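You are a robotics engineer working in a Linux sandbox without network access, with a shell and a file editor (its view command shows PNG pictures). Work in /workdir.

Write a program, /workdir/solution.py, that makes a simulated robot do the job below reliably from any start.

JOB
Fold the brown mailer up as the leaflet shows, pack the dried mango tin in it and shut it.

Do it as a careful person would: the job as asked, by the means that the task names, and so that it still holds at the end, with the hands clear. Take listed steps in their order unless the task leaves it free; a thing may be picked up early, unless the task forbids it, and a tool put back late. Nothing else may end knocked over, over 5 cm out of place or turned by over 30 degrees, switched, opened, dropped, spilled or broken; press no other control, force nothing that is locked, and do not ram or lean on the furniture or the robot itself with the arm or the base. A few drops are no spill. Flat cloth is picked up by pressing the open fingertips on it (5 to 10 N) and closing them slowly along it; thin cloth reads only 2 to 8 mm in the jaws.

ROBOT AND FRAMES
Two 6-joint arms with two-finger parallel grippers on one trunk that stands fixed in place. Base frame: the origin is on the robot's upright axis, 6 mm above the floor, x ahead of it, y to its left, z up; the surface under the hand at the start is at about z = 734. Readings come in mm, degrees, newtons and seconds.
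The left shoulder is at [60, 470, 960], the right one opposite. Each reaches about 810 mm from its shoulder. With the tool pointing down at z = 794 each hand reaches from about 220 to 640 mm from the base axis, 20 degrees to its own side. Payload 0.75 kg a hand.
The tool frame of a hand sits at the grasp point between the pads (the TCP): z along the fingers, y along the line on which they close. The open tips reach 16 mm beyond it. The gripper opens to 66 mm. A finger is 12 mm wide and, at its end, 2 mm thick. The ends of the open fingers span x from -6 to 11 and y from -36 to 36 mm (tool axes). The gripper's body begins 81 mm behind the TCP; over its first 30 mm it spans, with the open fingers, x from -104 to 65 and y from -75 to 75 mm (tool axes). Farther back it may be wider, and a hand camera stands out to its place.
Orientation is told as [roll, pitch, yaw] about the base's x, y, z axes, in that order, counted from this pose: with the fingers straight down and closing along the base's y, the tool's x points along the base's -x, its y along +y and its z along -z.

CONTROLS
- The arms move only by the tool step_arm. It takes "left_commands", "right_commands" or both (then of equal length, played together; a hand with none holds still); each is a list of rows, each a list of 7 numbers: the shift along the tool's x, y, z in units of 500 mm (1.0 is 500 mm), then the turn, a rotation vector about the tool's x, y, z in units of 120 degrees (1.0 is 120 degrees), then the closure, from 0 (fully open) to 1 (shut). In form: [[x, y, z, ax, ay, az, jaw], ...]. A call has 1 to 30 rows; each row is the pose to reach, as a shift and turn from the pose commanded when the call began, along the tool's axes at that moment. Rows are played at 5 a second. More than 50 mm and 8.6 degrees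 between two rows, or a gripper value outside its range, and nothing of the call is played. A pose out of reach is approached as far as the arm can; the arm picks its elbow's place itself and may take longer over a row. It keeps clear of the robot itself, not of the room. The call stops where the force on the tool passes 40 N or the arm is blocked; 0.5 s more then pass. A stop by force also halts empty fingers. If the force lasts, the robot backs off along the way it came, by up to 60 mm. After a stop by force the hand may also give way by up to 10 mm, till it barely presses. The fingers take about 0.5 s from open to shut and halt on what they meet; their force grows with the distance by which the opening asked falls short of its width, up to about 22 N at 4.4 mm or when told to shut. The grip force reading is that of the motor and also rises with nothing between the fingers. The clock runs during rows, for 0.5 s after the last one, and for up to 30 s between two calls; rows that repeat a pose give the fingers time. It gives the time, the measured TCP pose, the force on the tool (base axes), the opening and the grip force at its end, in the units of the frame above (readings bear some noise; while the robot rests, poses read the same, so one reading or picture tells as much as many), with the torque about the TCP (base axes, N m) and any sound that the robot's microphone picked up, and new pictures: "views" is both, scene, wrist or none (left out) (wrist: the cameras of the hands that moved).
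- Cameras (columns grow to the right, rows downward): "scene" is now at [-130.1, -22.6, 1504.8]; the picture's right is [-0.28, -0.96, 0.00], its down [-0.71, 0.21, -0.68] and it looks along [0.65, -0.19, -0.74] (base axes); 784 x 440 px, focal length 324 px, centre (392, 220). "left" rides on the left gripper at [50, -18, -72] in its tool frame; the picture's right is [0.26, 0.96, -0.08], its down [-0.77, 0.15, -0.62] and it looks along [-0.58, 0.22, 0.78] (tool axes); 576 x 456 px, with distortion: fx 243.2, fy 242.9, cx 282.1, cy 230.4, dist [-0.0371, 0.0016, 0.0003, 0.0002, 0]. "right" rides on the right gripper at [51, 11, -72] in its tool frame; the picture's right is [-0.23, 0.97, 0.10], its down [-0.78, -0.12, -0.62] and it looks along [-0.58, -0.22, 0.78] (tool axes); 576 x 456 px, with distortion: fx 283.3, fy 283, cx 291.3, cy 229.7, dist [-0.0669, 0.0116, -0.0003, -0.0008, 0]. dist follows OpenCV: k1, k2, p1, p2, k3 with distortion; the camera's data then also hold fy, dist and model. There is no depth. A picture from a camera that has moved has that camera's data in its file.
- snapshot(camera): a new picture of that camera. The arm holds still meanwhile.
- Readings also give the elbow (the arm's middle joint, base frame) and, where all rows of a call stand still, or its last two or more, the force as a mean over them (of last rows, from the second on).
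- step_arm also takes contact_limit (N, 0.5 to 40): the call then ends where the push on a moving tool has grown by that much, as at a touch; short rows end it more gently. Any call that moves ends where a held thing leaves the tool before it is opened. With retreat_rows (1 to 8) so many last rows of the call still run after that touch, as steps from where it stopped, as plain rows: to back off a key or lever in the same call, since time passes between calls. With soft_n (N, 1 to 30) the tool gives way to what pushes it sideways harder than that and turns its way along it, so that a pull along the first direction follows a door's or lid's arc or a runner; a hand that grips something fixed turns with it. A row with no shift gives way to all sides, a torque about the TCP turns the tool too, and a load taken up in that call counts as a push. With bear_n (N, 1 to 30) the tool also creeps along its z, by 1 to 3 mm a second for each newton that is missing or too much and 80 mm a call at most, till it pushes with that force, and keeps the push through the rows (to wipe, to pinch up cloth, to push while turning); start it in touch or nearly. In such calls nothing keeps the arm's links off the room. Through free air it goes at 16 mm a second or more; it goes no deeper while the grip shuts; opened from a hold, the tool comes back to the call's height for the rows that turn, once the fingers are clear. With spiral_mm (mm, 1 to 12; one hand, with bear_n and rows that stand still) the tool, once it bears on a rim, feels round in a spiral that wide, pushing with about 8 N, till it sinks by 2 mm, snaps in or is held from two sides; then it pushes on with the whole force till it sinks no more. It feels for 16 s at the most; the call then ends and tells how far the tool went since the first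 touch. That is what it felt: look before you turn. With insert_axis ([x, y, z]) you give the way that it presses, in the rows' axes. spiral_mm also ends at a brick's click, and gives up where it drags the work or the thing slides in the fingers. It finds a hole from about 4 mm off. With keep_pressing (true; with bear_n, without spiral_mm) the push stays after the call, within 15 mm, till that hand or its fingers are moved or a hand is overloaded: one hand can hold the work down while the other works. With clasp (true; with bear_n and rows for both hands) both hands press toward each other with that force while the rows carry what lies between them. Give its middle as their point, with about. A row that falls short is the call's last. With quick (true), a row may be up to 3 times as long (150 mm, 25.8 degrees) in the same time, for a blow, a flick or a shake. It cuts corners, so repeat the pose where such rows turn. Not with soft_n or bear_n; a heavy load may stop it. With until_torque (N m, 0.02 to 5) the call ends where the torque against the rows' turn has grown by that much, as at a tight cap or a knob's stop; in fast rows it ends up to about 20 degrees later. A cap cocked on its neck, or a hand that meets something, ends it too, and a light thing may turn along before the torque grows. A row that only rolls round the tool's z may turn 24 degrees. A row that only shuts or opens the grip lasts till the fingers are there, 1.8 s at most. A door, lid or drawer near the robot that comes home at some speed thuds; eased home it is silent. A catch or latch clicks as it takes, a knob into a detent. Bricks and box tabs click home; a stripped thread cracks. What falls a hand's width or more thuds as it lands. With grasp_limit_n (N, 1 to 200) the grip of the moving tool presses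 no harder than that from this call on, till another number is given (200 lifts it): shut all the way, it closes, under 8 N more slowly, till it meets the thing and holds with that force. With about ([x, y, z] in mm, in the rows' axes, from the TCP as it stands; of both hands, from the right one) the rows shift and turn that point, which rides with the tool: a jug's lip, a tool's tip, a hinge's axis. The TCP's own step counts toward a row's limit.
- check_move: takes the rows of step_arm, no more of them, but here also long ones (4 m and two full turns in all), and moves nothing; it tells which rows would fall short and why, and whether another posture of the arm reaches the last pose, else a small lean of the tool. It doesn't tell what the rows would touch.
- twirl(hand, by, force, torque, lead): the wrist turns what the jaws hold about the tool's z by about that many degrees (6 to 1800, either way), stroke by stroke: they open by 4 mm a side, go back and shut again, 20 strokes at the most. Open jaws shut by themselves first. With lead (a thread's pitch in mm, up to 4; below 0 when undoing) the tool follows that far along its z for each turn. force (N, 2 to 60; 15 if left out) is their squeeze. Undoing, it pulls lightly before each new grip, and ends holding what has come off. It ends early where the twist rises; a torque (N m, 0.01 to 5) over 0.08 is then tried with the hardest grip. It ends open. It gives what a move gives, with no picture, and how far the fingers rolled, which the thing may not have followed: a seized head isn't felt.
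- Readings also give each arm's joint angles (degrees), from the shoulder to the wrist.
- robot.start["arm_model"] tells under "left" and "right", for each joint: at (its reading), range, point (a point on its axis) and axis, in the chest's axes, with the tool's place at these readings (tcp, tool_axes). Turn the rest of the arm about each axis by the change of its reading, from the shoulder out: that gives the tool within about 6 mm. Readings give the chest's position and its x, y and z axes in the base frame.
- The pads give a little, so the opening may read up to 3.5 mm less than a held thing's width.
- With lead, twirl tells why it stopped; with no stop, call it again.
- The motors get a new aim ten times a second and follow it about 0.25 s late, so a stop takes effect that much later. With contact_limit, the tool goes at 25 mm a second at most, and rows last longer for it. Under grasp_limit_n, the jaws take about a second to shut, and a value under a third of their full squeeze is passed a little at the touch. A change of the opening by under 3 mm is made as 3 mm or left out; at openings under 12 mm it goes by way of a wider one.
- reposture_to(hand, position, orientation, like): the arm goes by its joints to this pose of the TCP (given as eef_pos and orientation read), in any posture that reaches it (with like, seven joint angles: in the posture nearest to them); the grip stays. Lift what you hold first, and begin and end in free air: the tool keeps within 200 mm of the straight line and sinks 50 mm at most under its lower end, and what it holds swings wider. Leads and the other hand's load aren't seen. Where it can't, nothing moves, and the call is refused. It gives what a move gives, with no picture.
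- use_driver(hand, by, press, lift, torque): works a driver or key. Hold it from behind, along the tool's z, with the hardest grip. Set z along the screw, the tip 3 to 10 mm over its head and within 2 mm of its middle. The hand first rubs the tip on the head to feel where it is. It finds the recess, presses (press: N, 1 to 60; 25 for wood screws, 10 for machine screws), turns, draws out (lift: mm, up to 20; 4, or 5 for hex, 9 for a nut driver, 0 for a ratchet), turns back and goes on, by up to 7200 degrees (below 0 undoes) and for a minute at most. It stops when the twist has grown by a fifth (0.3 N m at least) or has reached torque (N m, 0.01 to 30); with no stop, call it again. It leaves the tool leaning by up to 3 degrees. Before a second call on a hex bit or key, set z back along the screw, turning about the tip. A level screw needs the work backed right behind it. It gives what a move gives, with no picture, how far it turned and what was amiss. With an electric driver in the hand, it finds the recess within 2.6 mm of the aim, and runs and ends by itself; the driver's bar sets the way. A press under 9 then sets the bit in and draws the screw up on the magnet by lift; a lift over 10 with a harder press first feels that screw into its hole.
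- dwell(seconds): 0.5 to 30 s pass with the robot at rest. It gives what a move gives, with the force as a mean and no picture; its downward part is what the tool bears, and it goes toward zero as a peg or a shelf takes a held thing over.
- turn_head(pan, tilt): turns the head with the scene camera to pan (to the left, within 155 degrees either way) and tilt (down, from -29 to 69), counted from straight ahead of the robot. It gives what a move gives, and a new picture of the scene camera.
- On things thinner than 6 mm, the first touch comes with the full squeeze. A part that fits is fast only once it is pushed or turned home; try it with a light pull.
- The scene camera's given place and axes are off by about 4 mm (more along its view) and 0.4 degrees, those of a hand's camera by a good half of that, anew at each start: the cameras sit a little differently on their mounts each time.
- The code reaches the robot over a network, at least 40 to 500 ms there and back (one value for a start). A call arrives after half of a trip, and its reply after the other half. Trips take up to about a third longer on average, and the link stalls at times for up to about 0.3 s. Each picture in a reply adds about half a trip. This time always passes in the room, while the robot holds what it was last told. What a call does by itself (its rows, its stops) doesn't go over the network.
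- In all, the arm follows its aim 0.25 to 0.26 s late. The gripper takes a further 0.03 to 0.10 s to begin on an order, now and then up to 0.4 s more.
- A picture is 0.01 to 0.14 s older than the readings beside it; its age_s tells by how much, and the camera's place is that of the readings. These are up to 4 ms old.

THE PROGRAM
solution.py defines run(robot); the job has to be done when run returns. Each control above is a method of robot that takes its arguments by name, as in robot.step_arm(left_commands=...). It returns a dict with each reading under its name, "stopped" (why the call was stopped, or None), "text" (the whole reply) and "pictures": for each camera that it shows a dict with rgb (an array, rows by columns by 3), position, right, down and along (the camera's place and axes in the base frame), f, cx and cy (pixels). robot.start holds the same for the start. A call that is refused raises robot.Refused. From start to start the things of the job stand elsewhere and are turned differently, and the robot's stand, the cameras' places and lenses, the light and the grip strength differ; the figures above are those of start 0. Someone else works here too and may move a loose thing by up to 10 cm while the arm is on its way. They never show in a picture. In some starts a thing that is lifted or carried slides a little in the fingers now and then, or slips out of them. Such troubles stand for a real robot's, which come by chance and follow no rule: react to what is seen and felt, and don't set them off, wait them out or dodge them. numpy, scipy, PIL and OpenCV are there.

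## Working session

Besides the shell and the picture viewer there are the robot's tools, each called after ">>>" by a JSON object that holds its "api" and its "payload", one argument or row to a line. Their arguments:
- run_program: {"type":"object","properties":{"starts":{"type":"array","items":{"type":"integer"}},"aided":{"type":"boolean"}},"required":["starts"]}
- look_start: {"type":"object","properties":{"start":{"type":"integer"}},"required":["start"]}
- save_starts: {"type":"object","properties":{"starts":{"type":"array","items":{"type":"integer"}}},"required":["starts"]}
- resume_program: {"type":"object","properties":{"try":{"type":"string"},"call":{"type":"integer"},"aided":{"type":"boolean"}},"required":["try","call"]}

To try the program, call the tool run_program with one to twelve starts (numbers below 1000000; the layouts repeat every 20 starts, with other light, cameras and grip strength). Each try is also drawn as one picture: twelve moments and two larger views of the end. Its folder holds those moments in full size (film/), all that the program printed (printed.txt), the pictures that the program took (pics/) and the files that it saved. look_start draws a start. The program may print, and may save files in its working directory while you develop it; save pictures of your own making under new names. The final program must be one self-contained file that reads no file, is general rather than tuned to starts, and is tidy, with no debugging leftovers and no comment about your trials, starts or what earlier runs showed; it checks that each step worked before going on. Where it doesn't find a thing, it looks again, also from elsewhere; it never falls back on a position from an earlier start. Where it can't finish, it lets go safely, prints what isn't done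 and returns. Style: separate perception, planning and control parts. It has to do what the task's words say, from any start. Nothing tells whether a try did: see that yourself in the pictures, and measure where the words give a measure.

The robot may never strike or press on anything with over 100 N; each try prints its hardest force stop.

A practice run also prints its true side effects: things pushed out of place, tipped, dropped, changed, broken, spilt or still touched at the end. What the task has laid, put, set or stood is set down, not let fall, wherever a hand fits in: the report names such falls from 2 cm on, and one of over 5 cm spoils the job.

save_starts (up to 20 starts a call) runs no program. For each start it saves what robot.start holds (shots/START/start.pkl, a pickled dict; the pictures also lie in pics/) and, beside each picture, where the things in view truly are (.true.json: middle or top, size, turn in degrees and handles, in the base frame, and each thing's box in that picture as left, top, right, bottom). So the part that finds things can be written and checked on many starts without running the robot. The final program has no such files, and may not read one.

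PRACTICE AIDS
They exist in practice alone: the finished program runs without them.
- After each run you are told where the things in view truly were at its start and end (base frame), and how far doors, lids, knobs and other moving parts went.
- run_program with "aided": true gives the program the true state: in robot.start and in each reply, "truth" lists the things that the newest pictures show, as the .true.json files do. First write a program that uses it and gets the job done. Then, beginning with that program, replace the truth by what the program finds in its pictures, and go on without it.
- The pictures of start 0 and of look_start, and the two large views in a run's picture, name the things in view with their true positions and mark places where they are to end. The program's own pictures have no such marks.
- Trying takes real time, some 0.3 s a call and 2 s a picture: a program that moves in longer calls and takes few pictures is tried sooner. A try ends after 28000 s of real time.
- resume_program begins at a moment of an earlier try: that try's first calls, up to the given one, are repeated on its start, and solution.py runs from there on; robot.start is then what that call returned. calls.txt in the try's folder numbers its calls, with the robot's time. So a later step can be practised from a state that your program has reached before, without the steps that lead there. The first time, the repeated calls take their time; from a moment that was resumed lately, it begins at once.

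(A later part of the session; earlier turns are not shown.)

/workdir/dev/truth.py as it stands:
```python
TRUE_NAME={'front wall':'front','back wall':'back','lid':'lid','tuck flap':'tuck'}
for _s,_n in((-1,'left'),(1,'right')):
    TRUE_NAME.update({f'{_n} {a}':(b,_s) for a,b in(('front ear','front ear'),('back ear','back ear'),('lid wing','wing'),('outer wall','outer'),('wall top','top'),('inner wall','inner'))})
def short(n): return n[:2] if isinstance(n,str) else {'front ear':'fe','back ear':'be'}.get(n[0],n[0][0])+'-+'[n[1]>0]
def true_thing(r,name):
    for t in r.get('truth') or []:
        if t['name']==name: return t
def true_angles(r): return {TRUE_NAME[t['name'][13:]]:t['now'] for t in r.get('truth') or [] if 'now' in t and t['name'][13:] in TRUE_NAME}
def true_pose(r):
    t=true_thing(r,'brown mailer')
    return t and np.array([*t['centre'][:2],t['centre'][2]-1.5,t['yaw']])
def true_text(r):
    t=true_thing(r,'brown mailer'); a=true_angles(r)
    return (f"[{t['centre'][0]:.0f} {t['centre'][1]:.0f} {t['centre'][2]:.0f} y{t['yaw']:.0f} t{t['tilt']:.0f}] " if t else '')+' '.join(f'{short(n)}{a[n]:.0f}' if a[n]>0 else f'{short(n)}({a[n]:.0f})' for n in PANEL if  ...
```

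```bash
cd /workdir && cat src/30_arm.py src/40_belief.py
```

```text
# ======================================================================================
# Model of the arms
# ======================================================================================
HANDS = ('left', 'right')
OTHER = {'left': 'right', 'right': 'left'}
SIDE = {'left': 1, 'right': -1}
SHOULDER = {hand: np.array([60.1, 470 * SIDE[hand], 959.9]) for hand in HANDS}
UPPER_ARM, FOREARM, HAND_LENGTH = np.array([60., 0, 300]), 300., 199.7
JOINT_LOW, JOINT_HIGH = np.array([-175, -104, 2, -175, -105, -175]), np.array([175, 70, 178, 175, 126, 175])
TIP = np.array([3.4, 0, 16.5])
OPEN = 66.
DECK = np.array([[[-300, -600, 840], [155, 600, 895]]], float)

Pose = namedtuple('Pose', 'p R gap push', defaults=(0., np.zeros(3)))
Pose.__doc__ = 'A hand: the point between its fingertips, its axes, its opening, the force it exerts.'


class Chain:
    """The links of one arm at the joint angles q."""

    def __init__(self, hand, q):
        s = -SIDE[hand]
        steps = turn([s * q[0] * Z, q[1] * Y, q[2] * Y, s * q[3] * Z, q[4] * Y, s * q[5] * Z])
        frames = [steps[0]]
        for step in steps[1:]:
            frames.append(frames[-1] @ step)
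        self.upper, self.fore, self.R = frames[1], frames[2], frames[5]
        self.elbow = SHOULDER[hand] + self.upper @ UPPER_ARM
        self.wrist = self.elbow + self.fore[:, 2] * FOREARM
        self.tcp = self.wrist + self.R[:, 2] * HAND_LENGTH
        self.tip = self.tcp + self.R @ TIP
        self.axes = apply(np.array(frames), [s * Z, Y, Y, s * Z, Y, s * Z])
        joints = np.array([SHOULDER[hand]] * 2 + [self.elbow] + [self.wrist] * 3)
        self.levers = np.cross(self.axes, self.tip - joints)


def solve_joints(hand, tip, R):
    """Joint angles for fingertip poses, and how far each is from the end of the arm's reach."""
    s, upper, crank = -SIDE[hand], norm(UPPER_ARM), atan2(UPPER_ARM[0], UPPER_ARM[2])
    wrist = tip - R @ (TIP + Z * HAND_LENGTH) - SHOULDER[hand]
    span = norm(wrist, axis=-1)
    waist, slope = atan2(wrist[..., 1], wrist[..., 0]), acos(wrist[..., 2] / span)
    near = acos((upper ** 2 + span ** 2 - FOREARM ** 2) / (2 * upper * span))
    far = acos((FOREARM ** 2 + span ** 2 - upper ** 2) / (2 * FOREARM * span))
    W = np.swapaxes(about(Z, waist) @ about(Y, slope + far), -1, -2) @ R
    q = [s * waist, slope - near - crank, near + far + crank, s * atan2(W[..., 1, 2], W[..., 0, 2]),
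         acos(W[..., 2, 2]), s * atan2(W[..., 2, 1], -W[..., 2, 0])]
    return np.stack(q, -1), upper + FOREARM - span


def flipped_wrist(q):
    return wrap(q * [1, 1, 1, 1, -1, 1] + [0, 0, 0, 180, 0, 180])


@lru_cache(maxsize=512)
def hand_boxes(hand, gap):
    """Boxes round a hand, as low and high corners from its fingertips: fingers first, camera last."""
    slices = [(-8, 8, 9, -16, 0), (-15, 12, 16, -32, -16), (-22, 18, 22, -50, -32), (-30, 26, 25, -96, -50)]
    boxes = [[(x0, min(s * gap / 2, s * (gap / 2 + thick)), z0), (x1, max(s * gap / 2, s * (gap / 2 + thick)), z1)]
             for x0, x1, thick, z0, z1 in slices for s in (-1, 1)]
    eye = -15 * SIDE[hand]
    boxes += [[(-26, -76, -128), (24, 76, -94)], [(-44, -22, -165), (22, 22, -96)],
              [(-32, -32, -250), (30, 32, -160)], [(-108, -23, -158), (-44, 23, -102)],
              [(24, eye - 20, -118), (66, eye + 20, -82)]]
    return np.array(boxes, float)


@lru_cache(maxsize=512)
def hand_points(hand, gap):
    """Points on the outside of a hand, from its fingertips: 32 on the fingers, then the body."""
    rings = [(-5, 5, 2, 0), (-13, 10, 11, -22), (-21, 17, 22, -47), (-30, 26, 25, -73)]
    fingers = [(x, s * (gap / 2 + y), z)
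               for x0, x1, thick, z in rings for s in (-1, 1) for x in (x0, x1) for y in (0, thick)]
    body = [grid(*(np.linspace(a, b, int((b - a) / 30) + 2) for a, b in zip(*box)))
            for box in hand_boxes(hand, gap)[8:]]
    return np.vstack([fingers] + body)


def box_distance(points, boxes):
    """The distance from each point to the nearest box; below zero inside."""
    beyond = np.maximum(boxes[:, 0] - points[..., None, :], points[..., None, :] - boxes[:, 1])
    return (norm(np.maximum(beyond, 0), axis=-1) + np.minimum(beyond.max(-1), 0)).min(-1)


def box_hides(eye, points, boxes):
    """Whether any box lies between the eye and each point."""
    way = (points - eye)[:, None, None] + 1e-9
    cuts = (boxes - eye) / way
    return (np.maximum(cuts.min(2).max(-1), 0) < np.minimum(cuts.max(2).min(-1), 1)).any(1)


# ======================================================================================
# Perception: one Gaussian belief over the mailer and the errors of arms and cameras
# ======================================================================================
FIELD_NODES = grid([220, 400, 580], [-100, 80, 260, 440], [740, 920, 1100])
N_TOOL = 15 + 3 * len(FIELD_NODES) + 6


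def error_basis(hand, q):
    """How the true fingertip pose differs from the read one: a known part, and a matrix for the unknowns."""
    chain = Chain(hand, q)
    by_joint = np.hstack([chain.levers * RAD, chain.axes]).T
    shift = np.eye(6)[:, :3]
    by_stand = np.hstack([np.cross(np.eye(3), chain.tip - SHOULDER[hand]) * RAD, np.eye(3)]).T
    by_length = shift @ np.stack([chain.upper[:, 2], chain.fore[:, 2], chain.R[:, 2]], 1)
    field = unit(np.exp(-(norm(chain.tip * [1, SIDE[hand], 1] - FIELD_NODES, axis=1) / 200) ** 2))
    basis = np.hstack([by_joint * [.4, .15, .15, 1.6, 1.6, 2.5], by_stand * .15, by_length * 2, shift * 3,
                       np.kron(shift, field) * 2.8, np.diag([.9, .9, .9, .3, .3, .3])])
    wrist_load = -np.cross(chain.axes[4], chain.R @ [-.059, 0, .76])[2]
    return -.45 * wrist_load * by_joint[:, 4], basis


class Belief:
    def __init__(self):
        sizes = [('mailer', N_MAILER), ('scene', 6)] + [(hand, N_TOOL) for hand in HANDS]
        sizes += [((hand, 'mount'), 6) for hand in HANDS]
        ends = np.cumsum([size for _, size in sizes])
        self.part = {name: np.arange(end - size, end) for (name, size), end in zip(sizes, ends)}
        self.x, self.P = np.zeros(ends[-1]), np.eye(ends[-1])
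        self.last_tip = {hand: np.zeros(3) for hand in HANDS}
        self.site = self.tin = None

    @property
    def mailer(self):
        return Mailer(self.x)

    def doubt(self, name):
        return np.sqrt(self.P[crease(name), crease(name)])

    def reset(self, index, value, spread):
        self.x[index] = value
        self.P[index, :] = self.P[:, index] = 0
        self.P[index, index] = np.square(spread)

    def expect(self, angles, spread):
        """These creases have been worked on and should now stand about so."""
        self.reset([crease(name) for name in angles], list(angles.values()), spread)

    def loosen(self, shift, yaw):
        """The mailer may have slid by about this much."""
        self.P[[0, 1, 3], [0, 1, 3]] += np.square([shift, shift, yaw])

    def arm_error(self, hand, q):
        known, basis = error_basis(hand, q)
        return known + basis @ self.x[self.part[hand]]

    def true_pose(self, hand, q):
        chain, error = Chain(hand, q), self.arm_error(hand, q)
        return chain.tip + error[:3], turn(error[3:]) @ chain.R

    def arrive(self, hand, q):
        """The part of an arm's error that holds only nearby fades as the hand travels."""
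        tip, local = Chain(hand, q).tip, self.part[hand][-6:]
        kept = .9 * np.exp(-.5 * (norm(tip - self.last_tip[hand]) / 60) ** 2)
        self.last_tip[hand] = tip
        self.x[local] *= kept
        self.P[local, :] *= kept
        self.P[:, local] *= kept
        self.P[local, local] += 1 - kept ** 2

    def camera_error(self, name, position, q):
        """The shift and turn of a camera as a known part plus a matrix times x, and the point of turning."""
        matrix = np.zeros((6, len(self.x)))
        if name == 'scene':
            matrix[:, self.part[name]] = np.diag([5, 5, 5, .45, .45, .45])
            return np.zeros(6), matrix, position
        chain = Chain(name, q)
        known, matrix[:, self.part[name]] = error_basis(name, q)
        lever = np.cross(chain.R.T, chain.tip - position).T * RAD
        matrix[:, self.part[name, 'mount']] = np.block([[chain.R * 2.6, lever * .25], [0 * chain.R, chain.R * .25]])
        return known, matrix, chain.tip

    def absorb(self, H, information, pull):
        """Take in a measurement of H @ x, given by its information matrix and the pull of its residuals."""
        PH = self.P @ H.T
        gain = PH @ np.linalg.inv(np.eye(len(H)) + information @ H @ PH)
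        self.x += gain @ pull
        self.P -= gain @ information @ PH.T
        self.P = (self.P + self.P.T) / 2

    def touch(self, hand, q, height):
        """The fingertips are known to be this high over the table."""
        self.arrive(hand, q)
        H = np.zeros((1, len(self.x)))
        H[0, 2], H[0, self.part[hand]] = -1, error_basis(hand, q)[1][2]
        miss = height - (self.true_pose(hand, q)[0][2] - self.x[2])
        self.absorb(H, np.eye(1), np.array([miss]))


def sample(image, pixels):
    pixels = np.clip(pixels, -9, 9999).astype(np.float32).reshape((-1,) + pixels.shape[-2:])
    return cv2.remap(image, pixels[..., 0], pixels[..., 1], cv2.INTER_LINEAR, borderMode=cv2.BORDER_REPLICATE)


def slopes(image, blur):
    image = cv2.GaussianBlur(image, (0, 0), blur)
    return np.dstack([cv2.Sobel(image, -1, 1, 0), cv2.Sobel(image, -1, 0, 1)]) / 8


class View:
    """One picture, its camera as the belief corrects it, and what of the robot may be in the way."""

    def __init__(self, name, reply, belief):
        self.name, self.data = name, reply['pictures'][name]
        self.rgb = self.data['rgb'].astype(np.float32)
        self.size = np.array(self.rgb.shape[1::-1])
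        self.white = np.percentile(self.rgb[::4, ::4, :2].mean(2), 97)
        self.logs = logs = np.log(self.rgb + .15 * self.white)
        self.fields = {}
        self.redness, self.lightness = logs[..., 0] - logs[..., 1], logs[..., :2].mean(2)
        joints = {hand: read_joints(reply, hand) for hand in HANDS}
        self.known, self.matrix, self.pivot = belief.camera_error(name, np.array(self.data['position']),
                                                                  joints.get(name))
        self.correct(self.known + self.matrix @ belief.x)
        self.solids = [(np.zeros(3), np.eye(3), DECK)]
        if belief.tin is not None:
            self.solids.append((np.r_[belief.tin[:2], belief.x[2]], about(Z, belief.tin[2]), TIN_BOX))
        for hand, q in joints.items():
            boxes, chain = hand_boxes(hand, reply[hand + '_width']), Chain(hand, q)
            boxes = boxes[:8] + [[-2], [2]] if hand == name else boxes + [[-4], [4]]
            self.solids.append((*belief.true_pose(hand, q), boxes))
            if hand != name:
                self.solids.append((chain.elbow, chain.fore, np.array([[[-35, -45, -30], [35, 45, 300]]])))

    def correct(self, error):
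        R = turn(error[3:])
        self.eye = self.pivot + R @ (self.data['position'] - self.pivot) + error[:3]
        self.axes = R @ np.stack([self.data[key] for key in ('right', 'down', 'along')], 1)

    def project(self, points):
        data, local = self.data, (points - self.eye) @ self.axes
        depth = np.maximum(local[..., 2], .5 * norm(local[..., :2], axis=-1) + 1e-6)
        x, y = local[..., 0] / depth, local[..., 1] / depth
        k1, k2, p1, p2, k3 = data.get('dist', np.zeros(5))
        r = x * x + y * y
        swell = 1 + r * (k1 + r * (k2 + r * k3)) + 2 * (p1 * y + p2 * x)
        return np.stack([(x * swell + p2 * r) * data['f'] + data['cx'],
                         (y * swell + p1 * r) * data.get('fy', data['f']) + data['cy']], -1)

    def inside(self, pixels):
        return ((pixels > 3) & (pixels < self.size - 4)).all(-1)

    def sees(self, points):
        seen = self.inside(self.project(points))
        for p, R, boxes in self.solids:
            seen[seen] = ~box_hides((self.eye - p) @ R, (points[seen] - p) @ R, boxes)
        return seen

    def edge_strength(self, pixels, normals, rim, blur, contrast=1):
        """0 to 1: a fall in redness across the mailer's rim, a change in lightness across its other edges."""
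        if blur not in self.fields:
            self.fields[blur] = np.dstack([slopes(self.redness, blur) / -.10, slopes(self.lightness, blur) / .15])
            self.fields[blur] *= 2.5 * np.hypot(blur, 1)
        field = sample(self.fields[blur], pixels).reshape(pixels.shape[:-1] + (4,))
        slope = np.where(rim[..., None], field[..., :2], field[..., 2:])
        across = dot(slope, normals)
        across = np.where(rim, np.maximum(across, 0), abs(across))
        return np.tanh(across / contrast) * (across ** 2 / (dot(slope, slope) + 1e-6)) ** 2 * self.inside(pixels)


class Edges:
    """The edges of the mailer that one view should show."""

    def __init__(self, view, mailer, chosen=slice(None)):
        panels = EDGE_PANEL[chosen]
        points, faces = mailer.locate(panels, EDGE_POINT[chosen]), mailer.R[panels][:, :, 2]
        outward = apply(mailer.R[panels], EDGE_NORMAL[chosen])
        along, rays = np.cross(faces, outward), unit(points - view.eye)
        aside = unit(np.cross(along, rays))
        aside *= np.sign(dot(aside, outward))[:, None]
        points = points + faces * np.sign(dot(faces, aside))[:, None] * CARD / 2
        seen = view.sees(points) & (abs(dot(along, rays)) < .95)
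        panels, points, along, aside, faces = (part[seen] for part in (panels, points, along, aside, faces))
        distance = norm(points - view.eye, axis=1)
        pixel = distance[:, None] / view.data['f']
        near, behind = mailer.cast(view.eye, unit(points + aside * .5 - view.eye))
        far, _ = mailer.cast(view.eye, unit(points + aside * (1.5 + 2 * pixel) - view.eye))
        rim = np.isinf(near) & np.isinf(far)
        step = np.isfinite(near) & (near > distance - 5) & (abs(dot(mailer.R[behind][:, :, 2], faces)) < .9)
        keep = rim | step
        self.panels, self.points, self.rim = panels[keep], points[keep], rim[keep]
        self.pixels = view.project(self.points)
        flow = view.project(self.points[:, None] + np.eye(3)) - self.pixels[:, None]
        self.normals = unit(np.einsum('ni,nij->nj', along[keep], flow))[:, ::-1] * [1, -1]
        self.normals *= np.sign(dot(self.normals, np.einsum('ni,nij->nj', aside[keep], flow)))[:, None]
        self.gain = apply(flow, self.normals)

    def jacobian(self, view, mailer):
        """How far each edge moves across itself, in pixels, with the mailer's state and the camera's error."""
        every = np.arange(len(PANELS))
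        axes, pivots = apply(mailer.R, AXES), mailer.locate(every, PIVOTS)
        axes[0] = Z
        bends = dot(np.cross(axes, self.points[:, None] - pivots), self.gain[:, None]) * MOVED_BY[self.panels]
        return (np.hstack([self.gain, bends * RAD]),
                -np.hstack([self.gain, np.cross(self.points - view.pivot, self.gain) * RAD]))

    def search(self, view, reach):
        """For each edge, where across it the picture's three best edges within reach lie, and their strength."""
        steps = np.arange(-reach.max() - 1, reach.max() + 1.1, .5 if reach.max() < 9 else 1)
        pixels = self.pixels[:, None] + steps[:, None] * self.normals[:, None]
        strength = view.edge_strength(pixels, self.normals[:, None], self.rim[:, None], 1.)
        a, b, c = strength[:, :-2], strength[:, 1:-1], strength[:, 2:]
        places = steps[1:-1] + (steps[1] - steps[0]) * np.clip(.5 * (a - c) / np.minimum(a - 2 * b + c, -1e-9), -1, 1)
        peaks = b * ((b >= a) & (b > c) & (b > .3) & (abs(places) <= reach[:, None]))
        best = np.argsort(-peaks, 1)[:, :3]
        return np.take_along_axis(places, best, 1), np.take_along_axis(peaks, best, 1)


class Fit:
    """Brings the mailer's state and the cameras' errors into line with the pictures of one moment."""

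    def __init__(self, belief, views):
        self.belief, self.views = belief, views
        self.H = np.vstack([np.eye(len(belief.x))[:N_MAILER]] + [view.matrix for view in views])
        self.consult()
        self.y = self.prior.copy()
        self.information, self.quality = np.zeros_like(self.spread), 0.

    def consult(self):
        """Take the prior from the belief; panels beyond a vaguely known crease are left out of the fit."""
        belief = self.belief
        self.prior = self.H @ belief.x + np.concatenate([np.zeros(N_MAILER)] + [view.known for view in self.views])
        self.spread = self.H @ belief.P @ self.H.T
        self.vague = [name for name in list(PANEL)[1:] if belief.doubt(name) > 5]
        self.chosen = ~MOVED_BY[:, [PANEL[name] for name in self.vague]].any(1)[EDGE_PANEL]

    def arrange(self):
        for view, error in zip(self.views, self.y[N_MAILER:].reshape(-1, 6)):
            view.correct(error)
        return Mailer(self.y)

    def slide(self, shifts, yaws, blur, views):
        """Move the mailer to the best of a grid of places."""
        mailer, moves = self.arrange(), grid(shifts, shifts, [0])
        scores = np.zeros((len(yaws), len(moves)))
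        for view, (k, yaw) in product(views, enumerate(yaws)):
            edges = Edges(view, mailer.placed(*mailer.origin[:2], mailer.yaw + yaw), np.flatnonzero(self.chosen)[::2])
            rim = edges.rim
            if rim.any():
                pixels = view.project(edges.points[rim] + moves[:, None])
                width = max(1., round(blur * np.median(norm(edges.gain[rim], axis=1))))
                scores[k] += (view.edge_strength(pixels, edges.normals[rim], rim[rim], width) - .15).sum(1)
        k, i = np.unravel_index(scores.argmax(), scores.shape)
        self.y[:4] += np.r_[moves[i], yaws[k]]
        return scores[k, i]

    def scan(self, names, angles):
        """Set these creases to the one angle at which the pictures show their panels' edges best."""
        mailer, scores = self.arrange(), np.zeros(len(angles))
        chosen = np.isin(EDGE_PANEL, [PANEL[name] for name in names])
        for view, (k, angle) in product(self.views, enumerate(angles)):
            edges = Edges(view, mailer.bent(dict.fromkeys(names, angle)), chosen)
            if len(edges.points):
                scores[k] += (edges.search(view, 1 + norm(edges.gain, axis=1))[1][:, 0] - .3).sum()
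        self.y[[crease(name) for name in names]] = angles[scores.argmax()]
        self.belief.expect(dict.fromkeys(names, angles[scores.argmax()]), 2.5)
        return scores

    def refine(self, scales=(1, .6, .35, .2, .1, 0, 0)):
        stiffness = np.linalg.inv(self.spread)
        for scale in scales:
            mailer, parts = self.arrange(), []
            for k, view in enumerate(self.views):
                edges = Edges(view, mailer, self.chosen)
                if len(edges.points):
                    J = np.zeros((len(edges.points), len(self.y)))
                    J[:, :N_MAILER], J[:, N_MAILER + 6 * k:N_MAILER + 6 * k + 6] = edges.jacobian(view, mailer)
                    noise = np.hypot(.4, np.where(edges.rim, .4, 1.) * norm(edges.gain, axis=1))
                    slack = scale * np.minimum(np.sqrt(dot(J @ self.spread, J)), 16)
                    parts.append((J, noise, slack, edges.rim, edges.panels,
                                  *edges.search(view, 2.5 * (slack + noise) + 1)))
            if not parts:
                return
            J, noise, slack, rim, panels, places, strength = (np.concatenate(part) for part in zip(*parts))
            step, rows = np.zeros(len(self.y)), np.arange(len(J))
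            for narrowing in (1.5, 1, .7, .5, .4):
                width = 1.5 * noise + narrowing * slack
                fitness = strength / (1 + ((places - (J @ step)[:, None]) / width[:, None]) ** 2) ** 2
                pick = fitness.argmax(1)
                weight = fitness[rows, pick] * np.where(rim, .25, .1) / (noise ** 2 + (.1 * slack) ** 2)
                self.information = (J.T * weight) @ J
                step = np.linalg.solve(self.information + stiffness,
                                       (J.T * weight) @ places[rows, pick] - stiffness @ (self.y - self.prior))
            self.y += step
        found = fitness[rows, pick] > .12
        self.quality = found[rim].sum() / (rim.sum() + 5)
        self.support = {name: (found[panels == k].sum(), (panels == k).sum()) for name, k in PANEL.items()}
        self.arrange()

    def measure_creases(self):
        """The two creases along the top of a side wall bend alike and are measured together."""
        for name in self.vague:
            if name[0] != 'top':
                reach = 2.5 * self.belief.doubt(name)
                angles = self.y[crease(name)] + np.arange(-reach, reach + 1, 1. if name[0] == 'inner' else 2.)
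                least, most = (-3, 96) if name[0] == 'inner' else (-70 if PANELS[PANEL[name]].parent else -3, 125)
                self.scan([('top', name[1]), name] if name[0] == 'inner' else [name],
                          angles[(angles > least) & (angles < most)])
        self.consult()
        self.refine((.5, .2, 0, 0))

    def commit(self):
        pull = (self.information + np.linalg.inv(self.spread)) @ (self.y - self.prior)
        self.belief.absorb(self.H, self.information, pull)
```

```bash
cd /workdir && cat src/50_plan.py src/55_choose.py
```

```text
# ======================================================================================
# Planning: the paths of the fingers, in the mailer's own frame
# ======================================================================================
HOLD, FEEL, CREASE_TORQUE = 18., 4., 1.3
HOVER, AJAR = 25., 7.
WALL_RADIUS, EARS_TOUCH = 38., 136.


def attitude(hand, heading=0., lean=0., back=0., spin=0.):
    """Tool axes: leaning to the hand's own side and back toward the robot, then turned by heading."""
    s = SIDE[hand]
    return about(Z, heading) @ about(X, -s * lean) @ about(Y, -back) @ about(Z, -s * spin) * [-1, 1, -1]


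def rest_pose(hand):
    return Pose(np.array([270, 370 * SIDE[hand], 975.]), attitude(hand, spin=70), OPEN)


def watch_pose(hand, focus):
    return Pose(np.array([max(focus[0] - 90, 265), focus[1] + 200 * SIDE[hand], focus[2] + 150]),
                attitude(hand, lean=12, spin=50), OPEN)


def in_world(pose, mailer):
    return Pose(mailer.world(pose.p), mailer.axes @ pose.R, pose.gap, mailer.axes @ pose.push)


def shifted(pose, shift):
    return Pose(pose.p + shift, pose.R, pose.gap)


def tin_grip(hand, place, height, lean):
    """Across the tin's width, leaning along its length."""
    R = attitude(hand, place[2] - 90, lean, spin=90)
    return Pose(np.r_[place[:2], height + 21] + 11 * R[:, 2], R, OPEN)


class Hinge:
    """Polar coordinates round one crease, at some place along it."""

    def __init__(self, mailer, name, along):
        own, panel = mailer.unplaced(), PANELS[PANEL[name]]
        self.centre = own.locate(panel.parent, panel.pivot + along * abs(np.cross(panel.out, Z)))
        self.out, self.up = own.R[panel.parent] @ panel.out, own.R[panel.parent][:, 2]
        self.torque = CREASE_TORQUE * np.ptp(panel.outline @ np.cross(panel.out, Z)[:2])

    def radial(self, angle):
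        return cos(angle) * self.out + sin(angle) * self.up

    def at(self, radius, angle, behind=0.):
        return self.centre + radius * self.radial(angle) - behind * self.radial(angle + 90)


def spatula(hand, out, tip, gap=OPEN, push=np.zeros(3), lean=54, back=0):
    """A hand that leans toward out, with the tip of its lower finger at tip."""
    R = attitude(hand, atan2(out[1], out[0]) - 90 * SIDE[hand], lean, back)
    return Pose(tip - SIDE[hand] * R[:, 1] * gap / 2, R, gap, push)


def prise_paths(hand, name, point, normal, angle, lean, force):
    """Slide along the table against an edge of the flat blank; lift it by friction about a crease; let go."""
    hinge = Hinge(FLAT, name, 0)
    arm = np.r_[point, CARD / 2] - hinge.centre
    lever = arm @ hinge.out

    def pose(beyond, rise, inward=0., upward=0., lean=lean):
        R = about(AXES[PANEL[name]], rise / lever / RAD)
        return spatula(hand, normal, hinge.centre + R @ (arm + beyond * normal), lean=lean,
                       push=R @ (upward * Z - inward * normal))

    arc = angle * RAD * lever
    lift = [pose(-5, 2 * share - 1, force, FEEL * (share - 1)) for share in np.linspace(.2, 1, 6) ** 2]
    lift += [pose(-5 - 2 * share, arc * share, force, hinge.torque / lever * min(4 * share, 1))
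             for share in np.linspace(np.sqrt(2.5 / arc), 1, 9) ** 2]
    return [pose(9, 0, 0, -FEEL), pose(-5, -1, force, -FEEL)], lift, [pose(14, arc * .9), pose(16, 22, lean=54)]


def on_panel(pose, name, mailer):
    """A pose that is given on the flat blank, carried along by one of its panels."""
    own, k = mailer.unplaced(), PANEL[name]
    return Pose(own.locate(k, pose.p), own.R[k] @ pose.R, pose.gap, own.R[k] @ pose.push)


def corner_path(hand, side):
    """Get under a raised front ear, pinch it, turn the front wall up by it, bend it straight and let go."""
    ear = ('front ear', side)
    path = [spatula(hand, -Y, np.array([u * side, v, z]), gap, push) for u, v, z, gap, push in (
        (126, -116, 3, OPEN, 0 * Y), (126, -93, 3, OPEN, Y), (124, -92, 16, 45, Y + 2 * Z), (118, -84, 12, 30, 2 * (Y + Z)))]
    path += [on_panel(spatula(hand, -Y, np.array([114 * side, -88, 0]), gap, push * Z, 90), ear,
                      FLAT.bent({'front': wall, ear: angle}))
             for wall, angle, gap, push in ((36, 5, 0, 3), (55, 0, 0, 4), (50, -50, 0, 0), (38, -15, 40, 0))]
    return path + [spatula(hand, -Y, np.array([114 * side, -128, 26]), 40)]


def chain_path(hand, mailer, angles):
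    """Raise the back wall by pushing under the end of the lid, which gives a little at its own crease."""
    hinge, path = Hinge(mailer, 'back', 14), []
    for angle in angles:
        lid = Hinge(mailer.bent({'back': angle}), 'lid', 14)
        bend = min(.6 * angle, 20)
        path.append(spatula(hand, Y, lid.at(95, bend, 4), AJAR, lid.radial(bend + 90) * hinge.torque / 140))
    path += [fold_path(hand, hinge, radius, 90, 90)[0] for radius in (110, 75, WALL_RADIUS)]
    return [spatula(hand, Y, hinge.at(radius, 0) + 4 * Z, AJAR) for radius in (195, 153)] + path


def wall_pinch(hand, mailer, lean=0):
    """Astride the top of the front wall."""
    top = Hinge(mailer, 'front', -45 * SIDE[hand]).at(54, mailer['front'])
    return Pose(top - 20 * Z, attitude(hand, 90, lean, spin=90), 0)


def tilted(pose, side):
    """Lift the mailer a little, one of its sides more than the other."""
    return Pose(pose.p + 15 * Z, about(Y, -3 * side) @ pose.R, pose.gap)


def ear_path(hand, mailer, ear, last):
    """Come down behind an ear, sweep it far enough round to spring back square, and leave upward."""
    hinge = Hinge(mailer, ear, 76 if ear[0] == 'back ear' else -76)
    out, path = ear[1] * X, []
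    for angle in np.linspace(mailer[ear] - 22, last, 12):
        back = np.interp(angle, (30, 120), (0, 15) if ear[0] == 'back ear' else (18, 0))
        tip = np.r_[hinge.at(40, angle, 2 + 4 * abs(cos(angle)))[:2], np.interp(angle, (0, 80, 160), (11, 16, 13))]
        path.append(spatula(hand, out, tip, AJAR, hinge.radial(angle + 90) * hinge.torque / 40, 48, back))
    return [shifted(path[0], 30 * (Z + out))] + path + [shifted(path[-3], 50 * Z + 10 * out)]


def squaring_path(hand, mailer, side):
    """Press the two folded ears of one side down, a finger on each, which draws both walls upright."""
    path = []
    for share in (0, .3, .6, 1):
        own = mailer.unplaced().bent({wall: mailer[wall] + (92 - mailer[wall]) * share for wall in ('front', 'back')})
        near, far = (own.locate(PANEL[ear, side], [128 * side, 99 * way, CARD / 2])
                     for ear, way in (('front ear', -1), ('back ear', 1)))
        path.append(Pose((near + far) / 2, attitude(hand, atan2(*(far - near)[1::-1]), 8, spin=90),
                         min(norm(far - near) - 2, OPEN), -6 * share * Z))
    return [shifted(path[0], 25 * Z)] + path + [path[-1]._replace(push=-HOLD * Z)]


def clamp_path(hand, mailer, side):
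    """Take hold of a finished side wall."""
    R = attitude(hand, 90 - 90 * side - 90 * SIDE[hand], 2, 15)
    return [Pose(np.array([87.3 * side, -16, z]), R, gap, -down * Z)
            for z, gap, down in ((75, 30, 0), (24, 30, 0), (24, 0, 0), (24, 0, 10))]


def loosen_path(hand, side):
    """Reach under a side that is held off the table, and bend it so that it stays off."""
    hinge, out = Hinge(FLAT, ('outer', side), -30), side * X
    path = [spatula(hand, out, hinge.at(radius, 0) + 3 * Z) for radius in (132, 96)]
    return path + fold_path(hand, hinge, 94, 14, 55, gap=OPEN) + [spatula(hand, out, hinge.at(135, 32))]


def side_paths(hand, side):
    """Stand a side up; roll it over with one finger while the other backs it; squeeze it low down and push it home."""
    hinge, out = Hinge(FLAT, ('outer', side), -20), side * X

    def astride(*rows):
        return [spatula(hand, out, np.array([(92 if gap else 88) * side, v, z]), gap, -push * out - down * Z, lean, back)
                for v, z, gap, lean, back, push, down in rows]

    stand = [spatula(hand, out, hinge.at(radius, 0) + 5 * Z, AJAR) for radius in (135, 100)]
    stand += [fold_path(hand, hinge, radius, angle, angle)[0] for radius, angle in ((90, 20), (82, 45), (78, 68), (70, 88))]
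    roll = astride((-20, 37, 55, 54, 0, 3, 0), (-20, 30, 51, 32, 6, 4, 2), (-17, 25, 45, 18, 11, 4, 2))
    squeeze = astride((-13, 17, 42, 8, 15, 2, 2), (-12, 11, 40, 3, 15, 0, 2), (-12, 11, 20, 2, 15, 0, 1), (-12, 11, 0, 0, 15, 0, 1))
    return stand, roll, squeeze, astride((-12, 11, 0, 0, 15, 0, 20), (-12, 10, 0, -10, 15, 0, 20))


def seat_path(hand, side):
    """Let go of a rolled side wall and press on the inner edge of its top."""
    return [spatula(hand, side * X, np.array([u * side, v, z]), gap, -down * Z, lean, back)
            for u, v, z, gap, down, lean, back in (
                (88, -12, 11, 0, 8, 0, 15), (103, -12, 12, 32, 0, 2, 15), (103, -12, 68, 32, 0, 6, 15),
                (80, 0, 68, 0, 0, 45, 10), (80, 0, 56, 0, 8, 45, 10), (80, 0, 55, 0, 24, 45, 10))]


def prop_path(hand, side):
    """Press on the floor, then straighten up till the side of the gripper props the lid."""
    return [Pose(np.array([4 * side, -10, CARD + 1]), attitude(hand, 90 - 90 * side - 90 * SIDE[hand], 20, back, 90), 0, -HOLD * Z)
            for back in (13, 0)]


def wing_path(hand, mailer, side, last):
    """Reach behind a wing and sweep it round, following the lid as it gives way; then come back out."""
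    def pose(angle, radius, load):
        lid = min(mailer['lid'], np.interp(angle, (95, 160), (mailer['lid'], -30)))
        hinge = Hinge(mailer.bent({'lid': lid}), ('wing', side), 165)
        return spatula(hand, side * X, hinge.at(radius, angle, 2 + 5 * abs(cos(angle))), AJAR,
                       load * hinge.radial(angle + 90) * hinge.torque / radius, 56, np.interp(angle, (60, 140), (0, 12)))

    first = mailer['wing', side] - 25
    path = [pose(angle, np.interp(angle, (90, 160), (31, 35)), k > 0) for k, angle in enumerate(np.linspace(first, last, 13))]
    return [shifted(path[0], 35 * side * X)] + path, [pose(120, 34, 0), pose(80, 34, 0), pose(40, 60, 0)]


def braced(holder, path, share=.5):
    """The holding hand pushes back against a share of what the working hand pushes along the table."""
    return [holder._replace(push=holder.push - share * pose.push * [1, 1, 0]) for pose in path]


def fold_path(hand, hinge, radius, first, last, count=None, gap=AJAR):
    """Push a flap round its crease, against its spring."""
    return [spatula(hand, hinge.out, hinge.at(radius, angle, 2), gap,
                    hinge.radial(angle + 90) * hinge.torque / radius)
            for angle in np.linspace(first, last, count or int(abs(last - first) / 15) + 2)]


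def overfold_path(hand, hinge, last):
    """Bend a wall far enough inward to spring back upright; toward the end its ears ride up on the side walls."""
    path = fold_path(hand, hinge, WALL_RADIUS, EARS_TOUCH, last, 4)
    return [pose._replace(push=pose.push * load) for pose, load in zip(path, (1, 1.5, 1.8, 1.8))]


# ======================================================================================
# Planning: choosing among poses and places.  A cost of 0 is roomy; one of 100 is tight.
# ======================================================================================
BLANK_MIDDLE = np.array([0, 55., 0])


def lack(distance, margin):
    return np.maximum(margin - distance, 0) ** 2


def thinned(points, spacing=10):
    return points[np.unique(np.round(points / spacing), axis=0, return_index=True)[1]]


def body(hand, pose):
    return hand_points(hand, round(pose.gap)) @ pose.R.T + pose.p


def strain(hand, p, R):
    """The cost of nearing the joints' limits, a straight wrist or a straight arm."""
    q, spare = solve_joints(hand, p, R)
    room = np.minimum(q - JOINT_LOW, JOINT_HIGH - q)
    return lack(room * [1, 3, 1, .5, 1, 1], 15).sum(-1) + lack(abs(q[..., 4]), 18) + lack(spare, 15)


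def crowding(hand, pose, points, margin, fingers=True):
    """The cost of a hand's nearing these points."""
    points = (points - pose.p) @ pose.R
    points = points[(abs(points - [-20, 0, -125]) < np.add([88, 76, 125], margin)).all(1)]
    boxes = hand_boxes(hand, round(pose.gap))[0 if fingers else 8:]
    return lack(box_distance(points, boxes).min(), margin) if len(points) else 0.


def slid(mailer, shift, yaw):
    """The mailer shifted, and turned about the middle of its blank."""
    turned = mailer.placed(0, 0, mailer.yaw + yaw)
    return mailer.placed(*(mailer.world(BLANK_MIDDLE) + shift - turned.world(BLANK_MIDDLE))[:2], turned.yaw)


class Planner:
    def __init__(self, belief):
        self.belief = belief

    def tin_points(self, place=None):
        place = self.belief.tin if place is None else place
        if place is None:
            return np.zeros((0, 3))
        return on_table(place, self.belief.x[2], grid(np.linspace(-.5, .5, 7), [-.5, 0, .5], [0, .5, 1]) * TIN)

    def room(self, hand, pose):
        """The cost of a hand's nearing the table, the robot's deck or the leaflet."""
        points, height, site = body(hand, pose), self.belief.x[2], self.belief.site
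        cost = lack(points[32:, 2].min() - height, 12) + lack(box_distance(points, DECK).min(), 20)
        return cost + (lack(site.from_leaflet(points, height).min(), 25) if site else 0)

    def effort(self, hand, poses):
        return max(strain(hand, pose.p, pose.R) + self.room(hand, pose) for pose in poses)

    def footing(self, mailer):
        """The cost of the mailer's nearing the leaflet or the table's edge."""
        site, rim = self.belief.site, mailer.locate(EDGE_PANEL[::4], EDGE_POINT[::4])
        inland = site.inland(rim)
        return (lack(site.from_leaflet(rim, mailer.origin[2]).min(), 20) + lack(inland, 20).mean() / 20
                + lack(inland[EDGE_PANEL[::4] == 0].min(), 20) / 10)

    def route(self, hand, start, goal, obstacles):
        """Poses between which the arm can swing by its joints from start to goal."""
        lifts = [Z * up + Y * SIDE[hand] * out for up, out in ((0, 0), (45, 0), (20, 70), (100, 20), (160, 100))]
        stops = [shifted(pose, lift) for pose in (start, goal) for lift in lifts]

        @lru_cache(maxsize=None)
        def leg(first, second):
            a, b, total = stops[first], stops[second], 0
            (qa, _), (qb, _) = solve_joints(hand, a.p, a.R), solve_joints(hand, b.p, b.R)
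            for share in np.linspace(0, 1, int(norm(b.p - a.p) / 15 + norm(qb - qa) / 15) + 2)[1:-1]:
                chain = Chain(hand, qa + (qb - qa) * share)
                pose = Pose(chain.tip, chain.R, a.gap + (b.gap - a.gap) * share)
                total += (self.room(hand, pose) + crowding(hand, pose, obstacles, 20) + 1
                          + lack(body(hand, pose)[:, 2].min() - self.belief.x[2], 12))
            return total + strain(hand, b.p, b.R) / 10 * (first != second)

        last = len(lifts)
        way = min(([0, i, last + k, last] for i, k in product(range(last), repeat=2)),
                  key=lambda way: sum(map(leg, way, way[1:])) + 3 * len(set(way)))
        return [stops[k] for k in dict.fromkeys(way)][1:]

    def holder(self, hand, spots, states, other_poses):
        """How to press on one of these spots, clear of the other hand and of the card as it moves."""
        mailer = states[0]
        other = thinned(np.vstack([body(OTHER[hand], in_world(pose, mailer)) for pose in other_poses]))
        card = thinned(np.vstack([state.surface() for state in states] + [self.tin_points()]))
        card = card[card[:, 2] > mailer.origin[2] + 10]

        def cost(pose):
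            pose = in_world(pose, mailer)
            return (self.effort(hand, [pose, shifted(pose, HOVER * Z)]) + crowding(hand, pose, other, 30) / 4
                    + crowding(hand, pose, card, 16) / 2)

        options = [Pose(np.r_[spot, CARD + 1], attitude(hand, -mailer.yaw, lean, back), 0, -HOLD * Z)
                   for spot, lean, back in product(spots, (40, 30, 20, 10, 0), (0, 15))]
        return min(options, key=cost)

    def drag(self, goal):
        """The next stroke that slides the flat blank toward goal: a spot for each hand, and the blank's states."""
        mailer = self.belief.mailer
        shift, yaw = goal.world(BLANK_MIDDLE) - mailer.world(BLANK_MIDDLE), wrap(goal.yaw - mailer.yaw)
        spots = np.vstack([grid([-55, 0, 55], [-30, 30, 83, 135, 195], [CARD + 1]),
                           grid([-117, 117], [-30, 30], [CARD + 1]), grid([-55, 55], [-84], [CARD + 1])])
        apart, options = norm(spots[:, None] - spots, axis=-1), []
        for share, angle in product((1, .5, 0), {np.clip(yaw, -most, most) for most in (110, 80, 50, 25, 0)}):
            states = [slid(mailer, shift * share * t, angle * t) for t in np.linspace(0, 1, 13)]
            cost = max(map(self.footing, states[1:])) - share * norm(shift) - 2 * abs(angle)
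            single = {hand: np.array([self.effort(hand, [drag_pose(hand, state, spot) for state in states[::6]])
                                      + sum(lack(self.belief.site.inland(state.world(spot)), 30) for state in states[::6])
                                      for spot in spots]) for hand in HANDS}
            y = np.array([state.world(spots)[:, 1] for state in states])
            pairs = (single['left'][:, None] + single['right'] + lack((y[:, :, None] - y[:, None]).min(0), 80)
                     + lack(apart, 170) / 50 + abs(apart - 200) / 50)
            left, right = np.unravel_index(pairs.argmin(), pairs.shape)
            options.append((cost + pairs.min(), {'left': spots[left], 'right': spots[right]}, states))
            for hand in HANDS if angle == 0 else ():
                alone = single[hand] + norm(spots - BLANK_MIDDLE, axis=1) / 20
                options.append((cost + alone.min() + 30, {hand: spots[alone.argmin()]}, states))
        return min((option for option in options if norm(option[2][-1].state - mailer.state) > 1),
                   key=lambda option: option[0])[1:]

    def station(self, mailer, yaws, middle, trials):
        """Where the mailer should lie, near one of these yaws, for the hands to take the trial poses."""
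        def cost(x, y, yaw):
            state = centred(x, y, yaw)
            return (self.footing(state) + abs(wrap(yaw - mailer.yaw)) / 3
                    + norm([(x - 370) / 25, y / 15, wrap(yaw, 90) / 4]) ** 2
                    + sum(self.effort(hand, [shifted(in_world(pose, state), dx * X) for dx in (-12, 12)])
                          + lack(self.belief.site.inland(state.world(pose.p)), 30) for hand, pose in trials(state)))

        def centred(x, y, yaw):
            return mailer.placed(*(np.array([x, y]) - mailer.placed(0, 0, yaw).world(middle)[:2]), yaw)

        places = grid(np.arange(270, 460, 20), np.arange(-75, 76, 25), np.add.outer(yaws, [-16, -8, 0, 8, 16]).ravel())
        return centred(*min(places, key=lambda place: cost(*place)))

    def tin_grips(self, places):
        """The ways of holding the tin at each of these places in turn, cheapest first: cost, hand, poses."""
        options = []
        for hand, flip, lean in product(HANDS, (0, 180), (-20, 0, 10, 20, 30)):
            poses = [tin_grip(hand, place + flip * Z, self.belief.x[2], lean) for place in places]
            rolls = [solve_joints(hand, pose.p, pose.R)[0][5] for pose in poses]
            cost = self.effort(hand, poses + [shifted(pose, 70 * Z) for pose in poses])
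            options.append((cost + abs(lean) / 5 + np.abs(rolls).max() / 30 + lack(-np.ptp(rolls), -150), hand, flip, lean))
        return min(options)

    def parking(self, states, trials, box):
        """A place for the tin, out of the way of this work and fit to take it into the box; None if it is there."""
        site, tin, height = self.belief.site, self.belief.tin, self.belief.x[2]
        busy = [slid(a, (b.world(BLANK_MIDDLE) - a.world(BLANK_MIDDLE)) * t, wrap(b.yaw - a.yaw) * r).surface()
                for a, b in zip(states, states[1:]) for t, r in grid(np.linspace(0, 1, 4), np.linspace(0, 1, 7))]
        busy = thinned(np.vstack(busy + [body(hand, pose) for hand, pose in trials]), 25)
        busy = busy[busy[:, 2] < height + 70]

        def cost(place):
            corners = tin_corners(place, height)
            near = box_distance((busy - np.r_[place[:2], height]) @ about(Z, place[2]), TIN_BOX).min()
            return (lack(near, 40) / 4 + lack(site.inland(corners).min(), 45) / 4
                    + lack(site.from_leaflet(corners, height).min(), 30))

        def handling(place):
            return min(self.tin_grips([place, box + flip * Z])[0] for flip in (0, 180))

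        if cost(tin) - lack(site.inland(tin_corners(tin, height)).min(), 45) / 4 + handling(tin) < 60:
            return None
        places = grid(np.arange(230, 620, 25), np.arange(-500, 501, 25), tin[2] + np.arange(-90, 90, 22.5))
        places = places[(site.inland(places) > 40) & (norm((places - box)[:, :2], axis=1) > 220)]
        costs = np.array([cost(place) + norm((place - tin) / [25, 25, 15]) for place in places])
        return places[min(np.argsort(costs)[:40], key=lambda k: costs[k] + handling(places[k])
                          + self.tin_grips([tin, places[k]])[0])]


def drag_pose(hand, mailer, spot):
    return Pose(mailer.world(spot), attitude(hand, lean=35), 0, -12 * Z)
```

```bash
cd /workdir && cat src/60_control.py; cat dev/mk.sh
```

```text
# ======================================================================================
# Control
# ======================================================================================
JOINT_STIFFNESS = np.array([60, 275, 275, 78, 110, 10.4]) * 1000 * RAD
JOINT_SAG = np.array([0, -.38, .15, .15, -.2, 0])
JOINT_FRICTION = np.array([.08, .85, .33, .2, .2, .2])
ROWS_PER_CALL = 30


def tool_axes(orientation):
    return Rotation.from_euler('xyz', orientation, degrees=True).as_matrix() * [-1, 1, -1]


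def read_joints(reply, hand):
    return np.delete(np.array(reply[hand + '_joint angles'], float), 2)


def blend(a, b, share):
    return Pose(a.p + (b.p - a.p) * share, turn(turn_between(a.R, b.R) * share) @ a.R,
                a.gap + (b.gap - a.gap) * share, a.push + (b.push - a.push) * share)


class Drive:
    """Turns the wanted joint angles of one soft arm into the rows that bring it there."""

    def __init__(self, hand, reply):
        self.hand, self.gap = hand, float(reply[hand + '_width'])
        self.anchor(reply)

    def anchor(self, reply):
        self.q, self.push = read_joints(reply, self.hand), np.zeros(3)
        self.sense = self.load = np.zeros(6)
        self.sent = np.array(reply[self.hand + '_eef_pos'], float), tool_axes(reply[self.hand + '_orientation'])

    def realign(self, reply):
        """In free air the arm rests where it is wanted; if not, the robot holds another aim than the one sent."""
        q = read_joints(reply, self.hand)
        wanted, found = Chain(self.hand, self.q), Chain(self.hand, q)
        astray = norm(found.tip - wanted.tip) > 9 or norm(turn_between(wanted.R, found.R)) > 2.5
        if astray:
            aim = Chain(self.hand, q + JOINT_SAG + JOINT_FRICTION * self.sense)
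            self.q, self.sent = q, (aim.tcp, aim.R)
        return astray

    def rows(self, steps):
        """Each joint is told to go farther by its sag, its friction and its share of the push."""
        (p, R), rows = self.sent, []
        for q, self.gap, self.push in steps:
            load = Chain(self.hand, q).levers @ self.push / JOINT_STIFFNESS
            self.sense = np.clip(self.sense + (q + load - self.q - self.load) / .06, -1, 1)
            self.q, self.load = q, load
            aim = Chain(self.hand, q + JOINT_SAG + JOINT_FRICTION * self.sense + load)
            self.sent = aim.tcp, aim.R
            rows.append(np.r_[(aim.tcp - p) @ R / 500, turn_between(R, aim.R) @ R / 120,
                              np.clip(1 - self.gap / OPEN, 0, 1)].tolist())
        return rows


class Arms:
    """Moves the true fingertips, as the belief places them."""

    def __init__(self, robot, belief):
        self.robot, self.belief, self.reply = robot, belief, robot.start
        self.drives = {hand: Drive(hand, robot.start) for hand in HANDS}

    def aim(self, hand):
        drive = self.drives[hand]
        return Pose(*self.belief.true_pose(hand, drive.q), drive.gap, drive.push)

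    def actual(self, hand):
        return Pose(*self.belief.true_pose(hand, read_joints(self.reply, hand)), self.reply[hand + '_width'])

    def joints(self, hand, pose, near=None):
        """The joint readings at which the hand truly has this pose."""
        p, R = pose.p, pose.R
        for _ in range(3):
            q, spare = solve_joints(hand, p, R)
            if near is not None:
                q = min(q, flipped_wrist(q), key=lambda option: abs(option - near).sum())
            error = self.belief.arm_error(hand, q)
            p, R = pose.p - error[:3], turn(-error[3:]) @ pose.R
        if spare < 0:
            raise Setback(f'out of reach of the {hand} arm')
        return q

    def move(self, paths, stride=30, twist=7, **options):
        """Go through poses on straight lines, the hands in step; stride and twist are per row."""
        poses = {hand: self.aim(hand) for hand in paths}
        joints = {hand: self.drives[hand].q for hand in paths}
        steps = {hand: [] for hand in paths}
        for k in range(max(map(len, paths.values()))):
            legs = {hand: (poses[hand], path[min(k, len(path) - 1)]) for hand, path in paths.items()}
            count = 1 + int(max(max(norm(b.p - a.p) / stride, norm(turn_between(a.R, b.R)) / twist,
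                                    norm(b.push - a.push) / 4, abs(b.gap - a.gap) / 20)
                                for a, b in legs.values()))
            for (hand, (a, b)), i in product(legs.items(), range(count)):
                poses[hand] = pose = blend(a, b, (i + 1) / count)
                joints[hand] = self.joints(hand, pose, joints[hand])
                steps[hand].append((joints[hand], pose.gap, pose.push))
        self.play(steps, **options)

    def swing(self, routes, retries=2):
        """Go through free air by the joints; a route lists joint angles with openings."""
        steps = {hand: [] for hand in routes}
        for hand, route in routes.items():
            q, gap = self.drives[hand].q, self.drives[hand].gap
            for goal, goal_gap in route:
                links = [Chain(hand, q + (goal - q) * share) for share in np.linspace(0, 1, 9)]
                count = 1 + int(8 * max(max(norm(b.tcp - a.tcp) / 32, norm(turn_between(a.R, b.R)) / 6.5,
                                            abs(goal - q).max() / 120) for a, b in zip(links, links[1:])))
                steps[hand] += [(q + (goal - q) * share, gap + (goal_gap - gap) * share, np.zeros(3))
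                                for share in np.arange(1, count + 1) / count]
                q, gap = goal, goal_gap
        self.play(steps)
        astray = {hand: route[-1:] for hand, route in routes.items() if self.drives[hand].realign(self.reply)}
        if astray and not retries:
            raise Setback('an arm does not arrive')
        if astray:
            self.swing(astray, retries - 1)

    def bears(self, hand):
        """Whether something holds the fingertips up from where the motors would take them."""
        drive = self.drives[hand]
        return Chain(hand, read_joints(self.reply, hand)).tip[2] - Chain(hand, drive.q + drive.load).tip[2] > 2.5

    def land(self, poses):
        """Lower the fingertips till they bear on what lies at these poses, and learn their height from it."""
        depths = dict.fromkeys(poses, 4)
        while max(depths.values()) < 20:
            self.move({hand: [shifted(pose, -depths[hand] * Z)] for hand, pose in poses.items()}, stride=9)
            floating = [hand for hand in poses if not self.bears(hand)]
            if not floating:
                for hand, pose in poses.items():
                    if self.actual(hand).p[2] > pose.p[2] + 10:
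                        raise Setback(f'the {hand} hand came down on something')
                for hand, height in [(hand, pose.p[2] - self.belief.x[2]) for hand, pose in poses.items()]:
                    self.belief.touch(hand, read_joints(self.reply, hand), height)
                return
            depths.update({hand: depths[hand] + 3 for hand in floating})
        raise Setback('the fingers found nothing to bear on')

    def pictures(self):
        self.play({hand: [(drive.q, drive.gap, drive.push)] for hand, drive in self.drives.items()}, views='both')
        return self.reply

    def play(self, steps, pause=0, **options):
        """Send the steps in as few calls as may be, and carry on where a call ends early for a harmless reason."""
        length = max(map(len, steps.values())) + pause
        steps = {hand: rows + rows[-1:] * (length - len(rows)) for hand, rows in steps.items()}
        first = 0
        while first < length:
            for hand, rows in steps.items():
                options[hand + '_commands'] = copy(self.drives[hand]).rows(rows[first:first + ROWS_PER_CALL])
            self.reply = self.robot.step_arm(**options)
            reason = self.reply['stopped']
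            short = re.search(r'out of reach.*?row (\d+).*?(?:short by ([\d.]+) mm|$)', self.reply['text'], re.M)
            last = re.search(r'row (\d+)', reason) if reason else short
            played = int(last.group(1)) if last else ROWS_PER_CALL
            for hand, rows in steps.items():
                self.drives[hand].rows(rows[first:first + played])
            wanted = {hand: (drive.q, drive.gap, drive.push) for hand, drive in self.drives.items()}
            for hand in HANDS if reason else ():
                self.drives[hand].anchor(self.reply)
            first += played
            if reason and 'left the tool' in reason:
                self.play({hand: [(self.drives[hand].q * (1 - share) + q * share, gap, push * share) for share in (.25, .5, .75, 1)]
                           for hand, (q, gap, push) in wanted.items()})
            elif reason or short and float(short.group(2) or 99) > 4:
                raise Setback(f'the move was {reason or "out of reach"}')


#!/bin/bash
# usage: mk.sh [run call] < experiment
cd /workdir/dev; (cat ../src/*.py truth.py harness.py; if [ -n "$1" ]; then echo "RESUME=('$1',$2)"; else echo RESUME=None; fi; cat -) > ../solution.py; python3 -c "exec(open('../solution.py').read())"
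```

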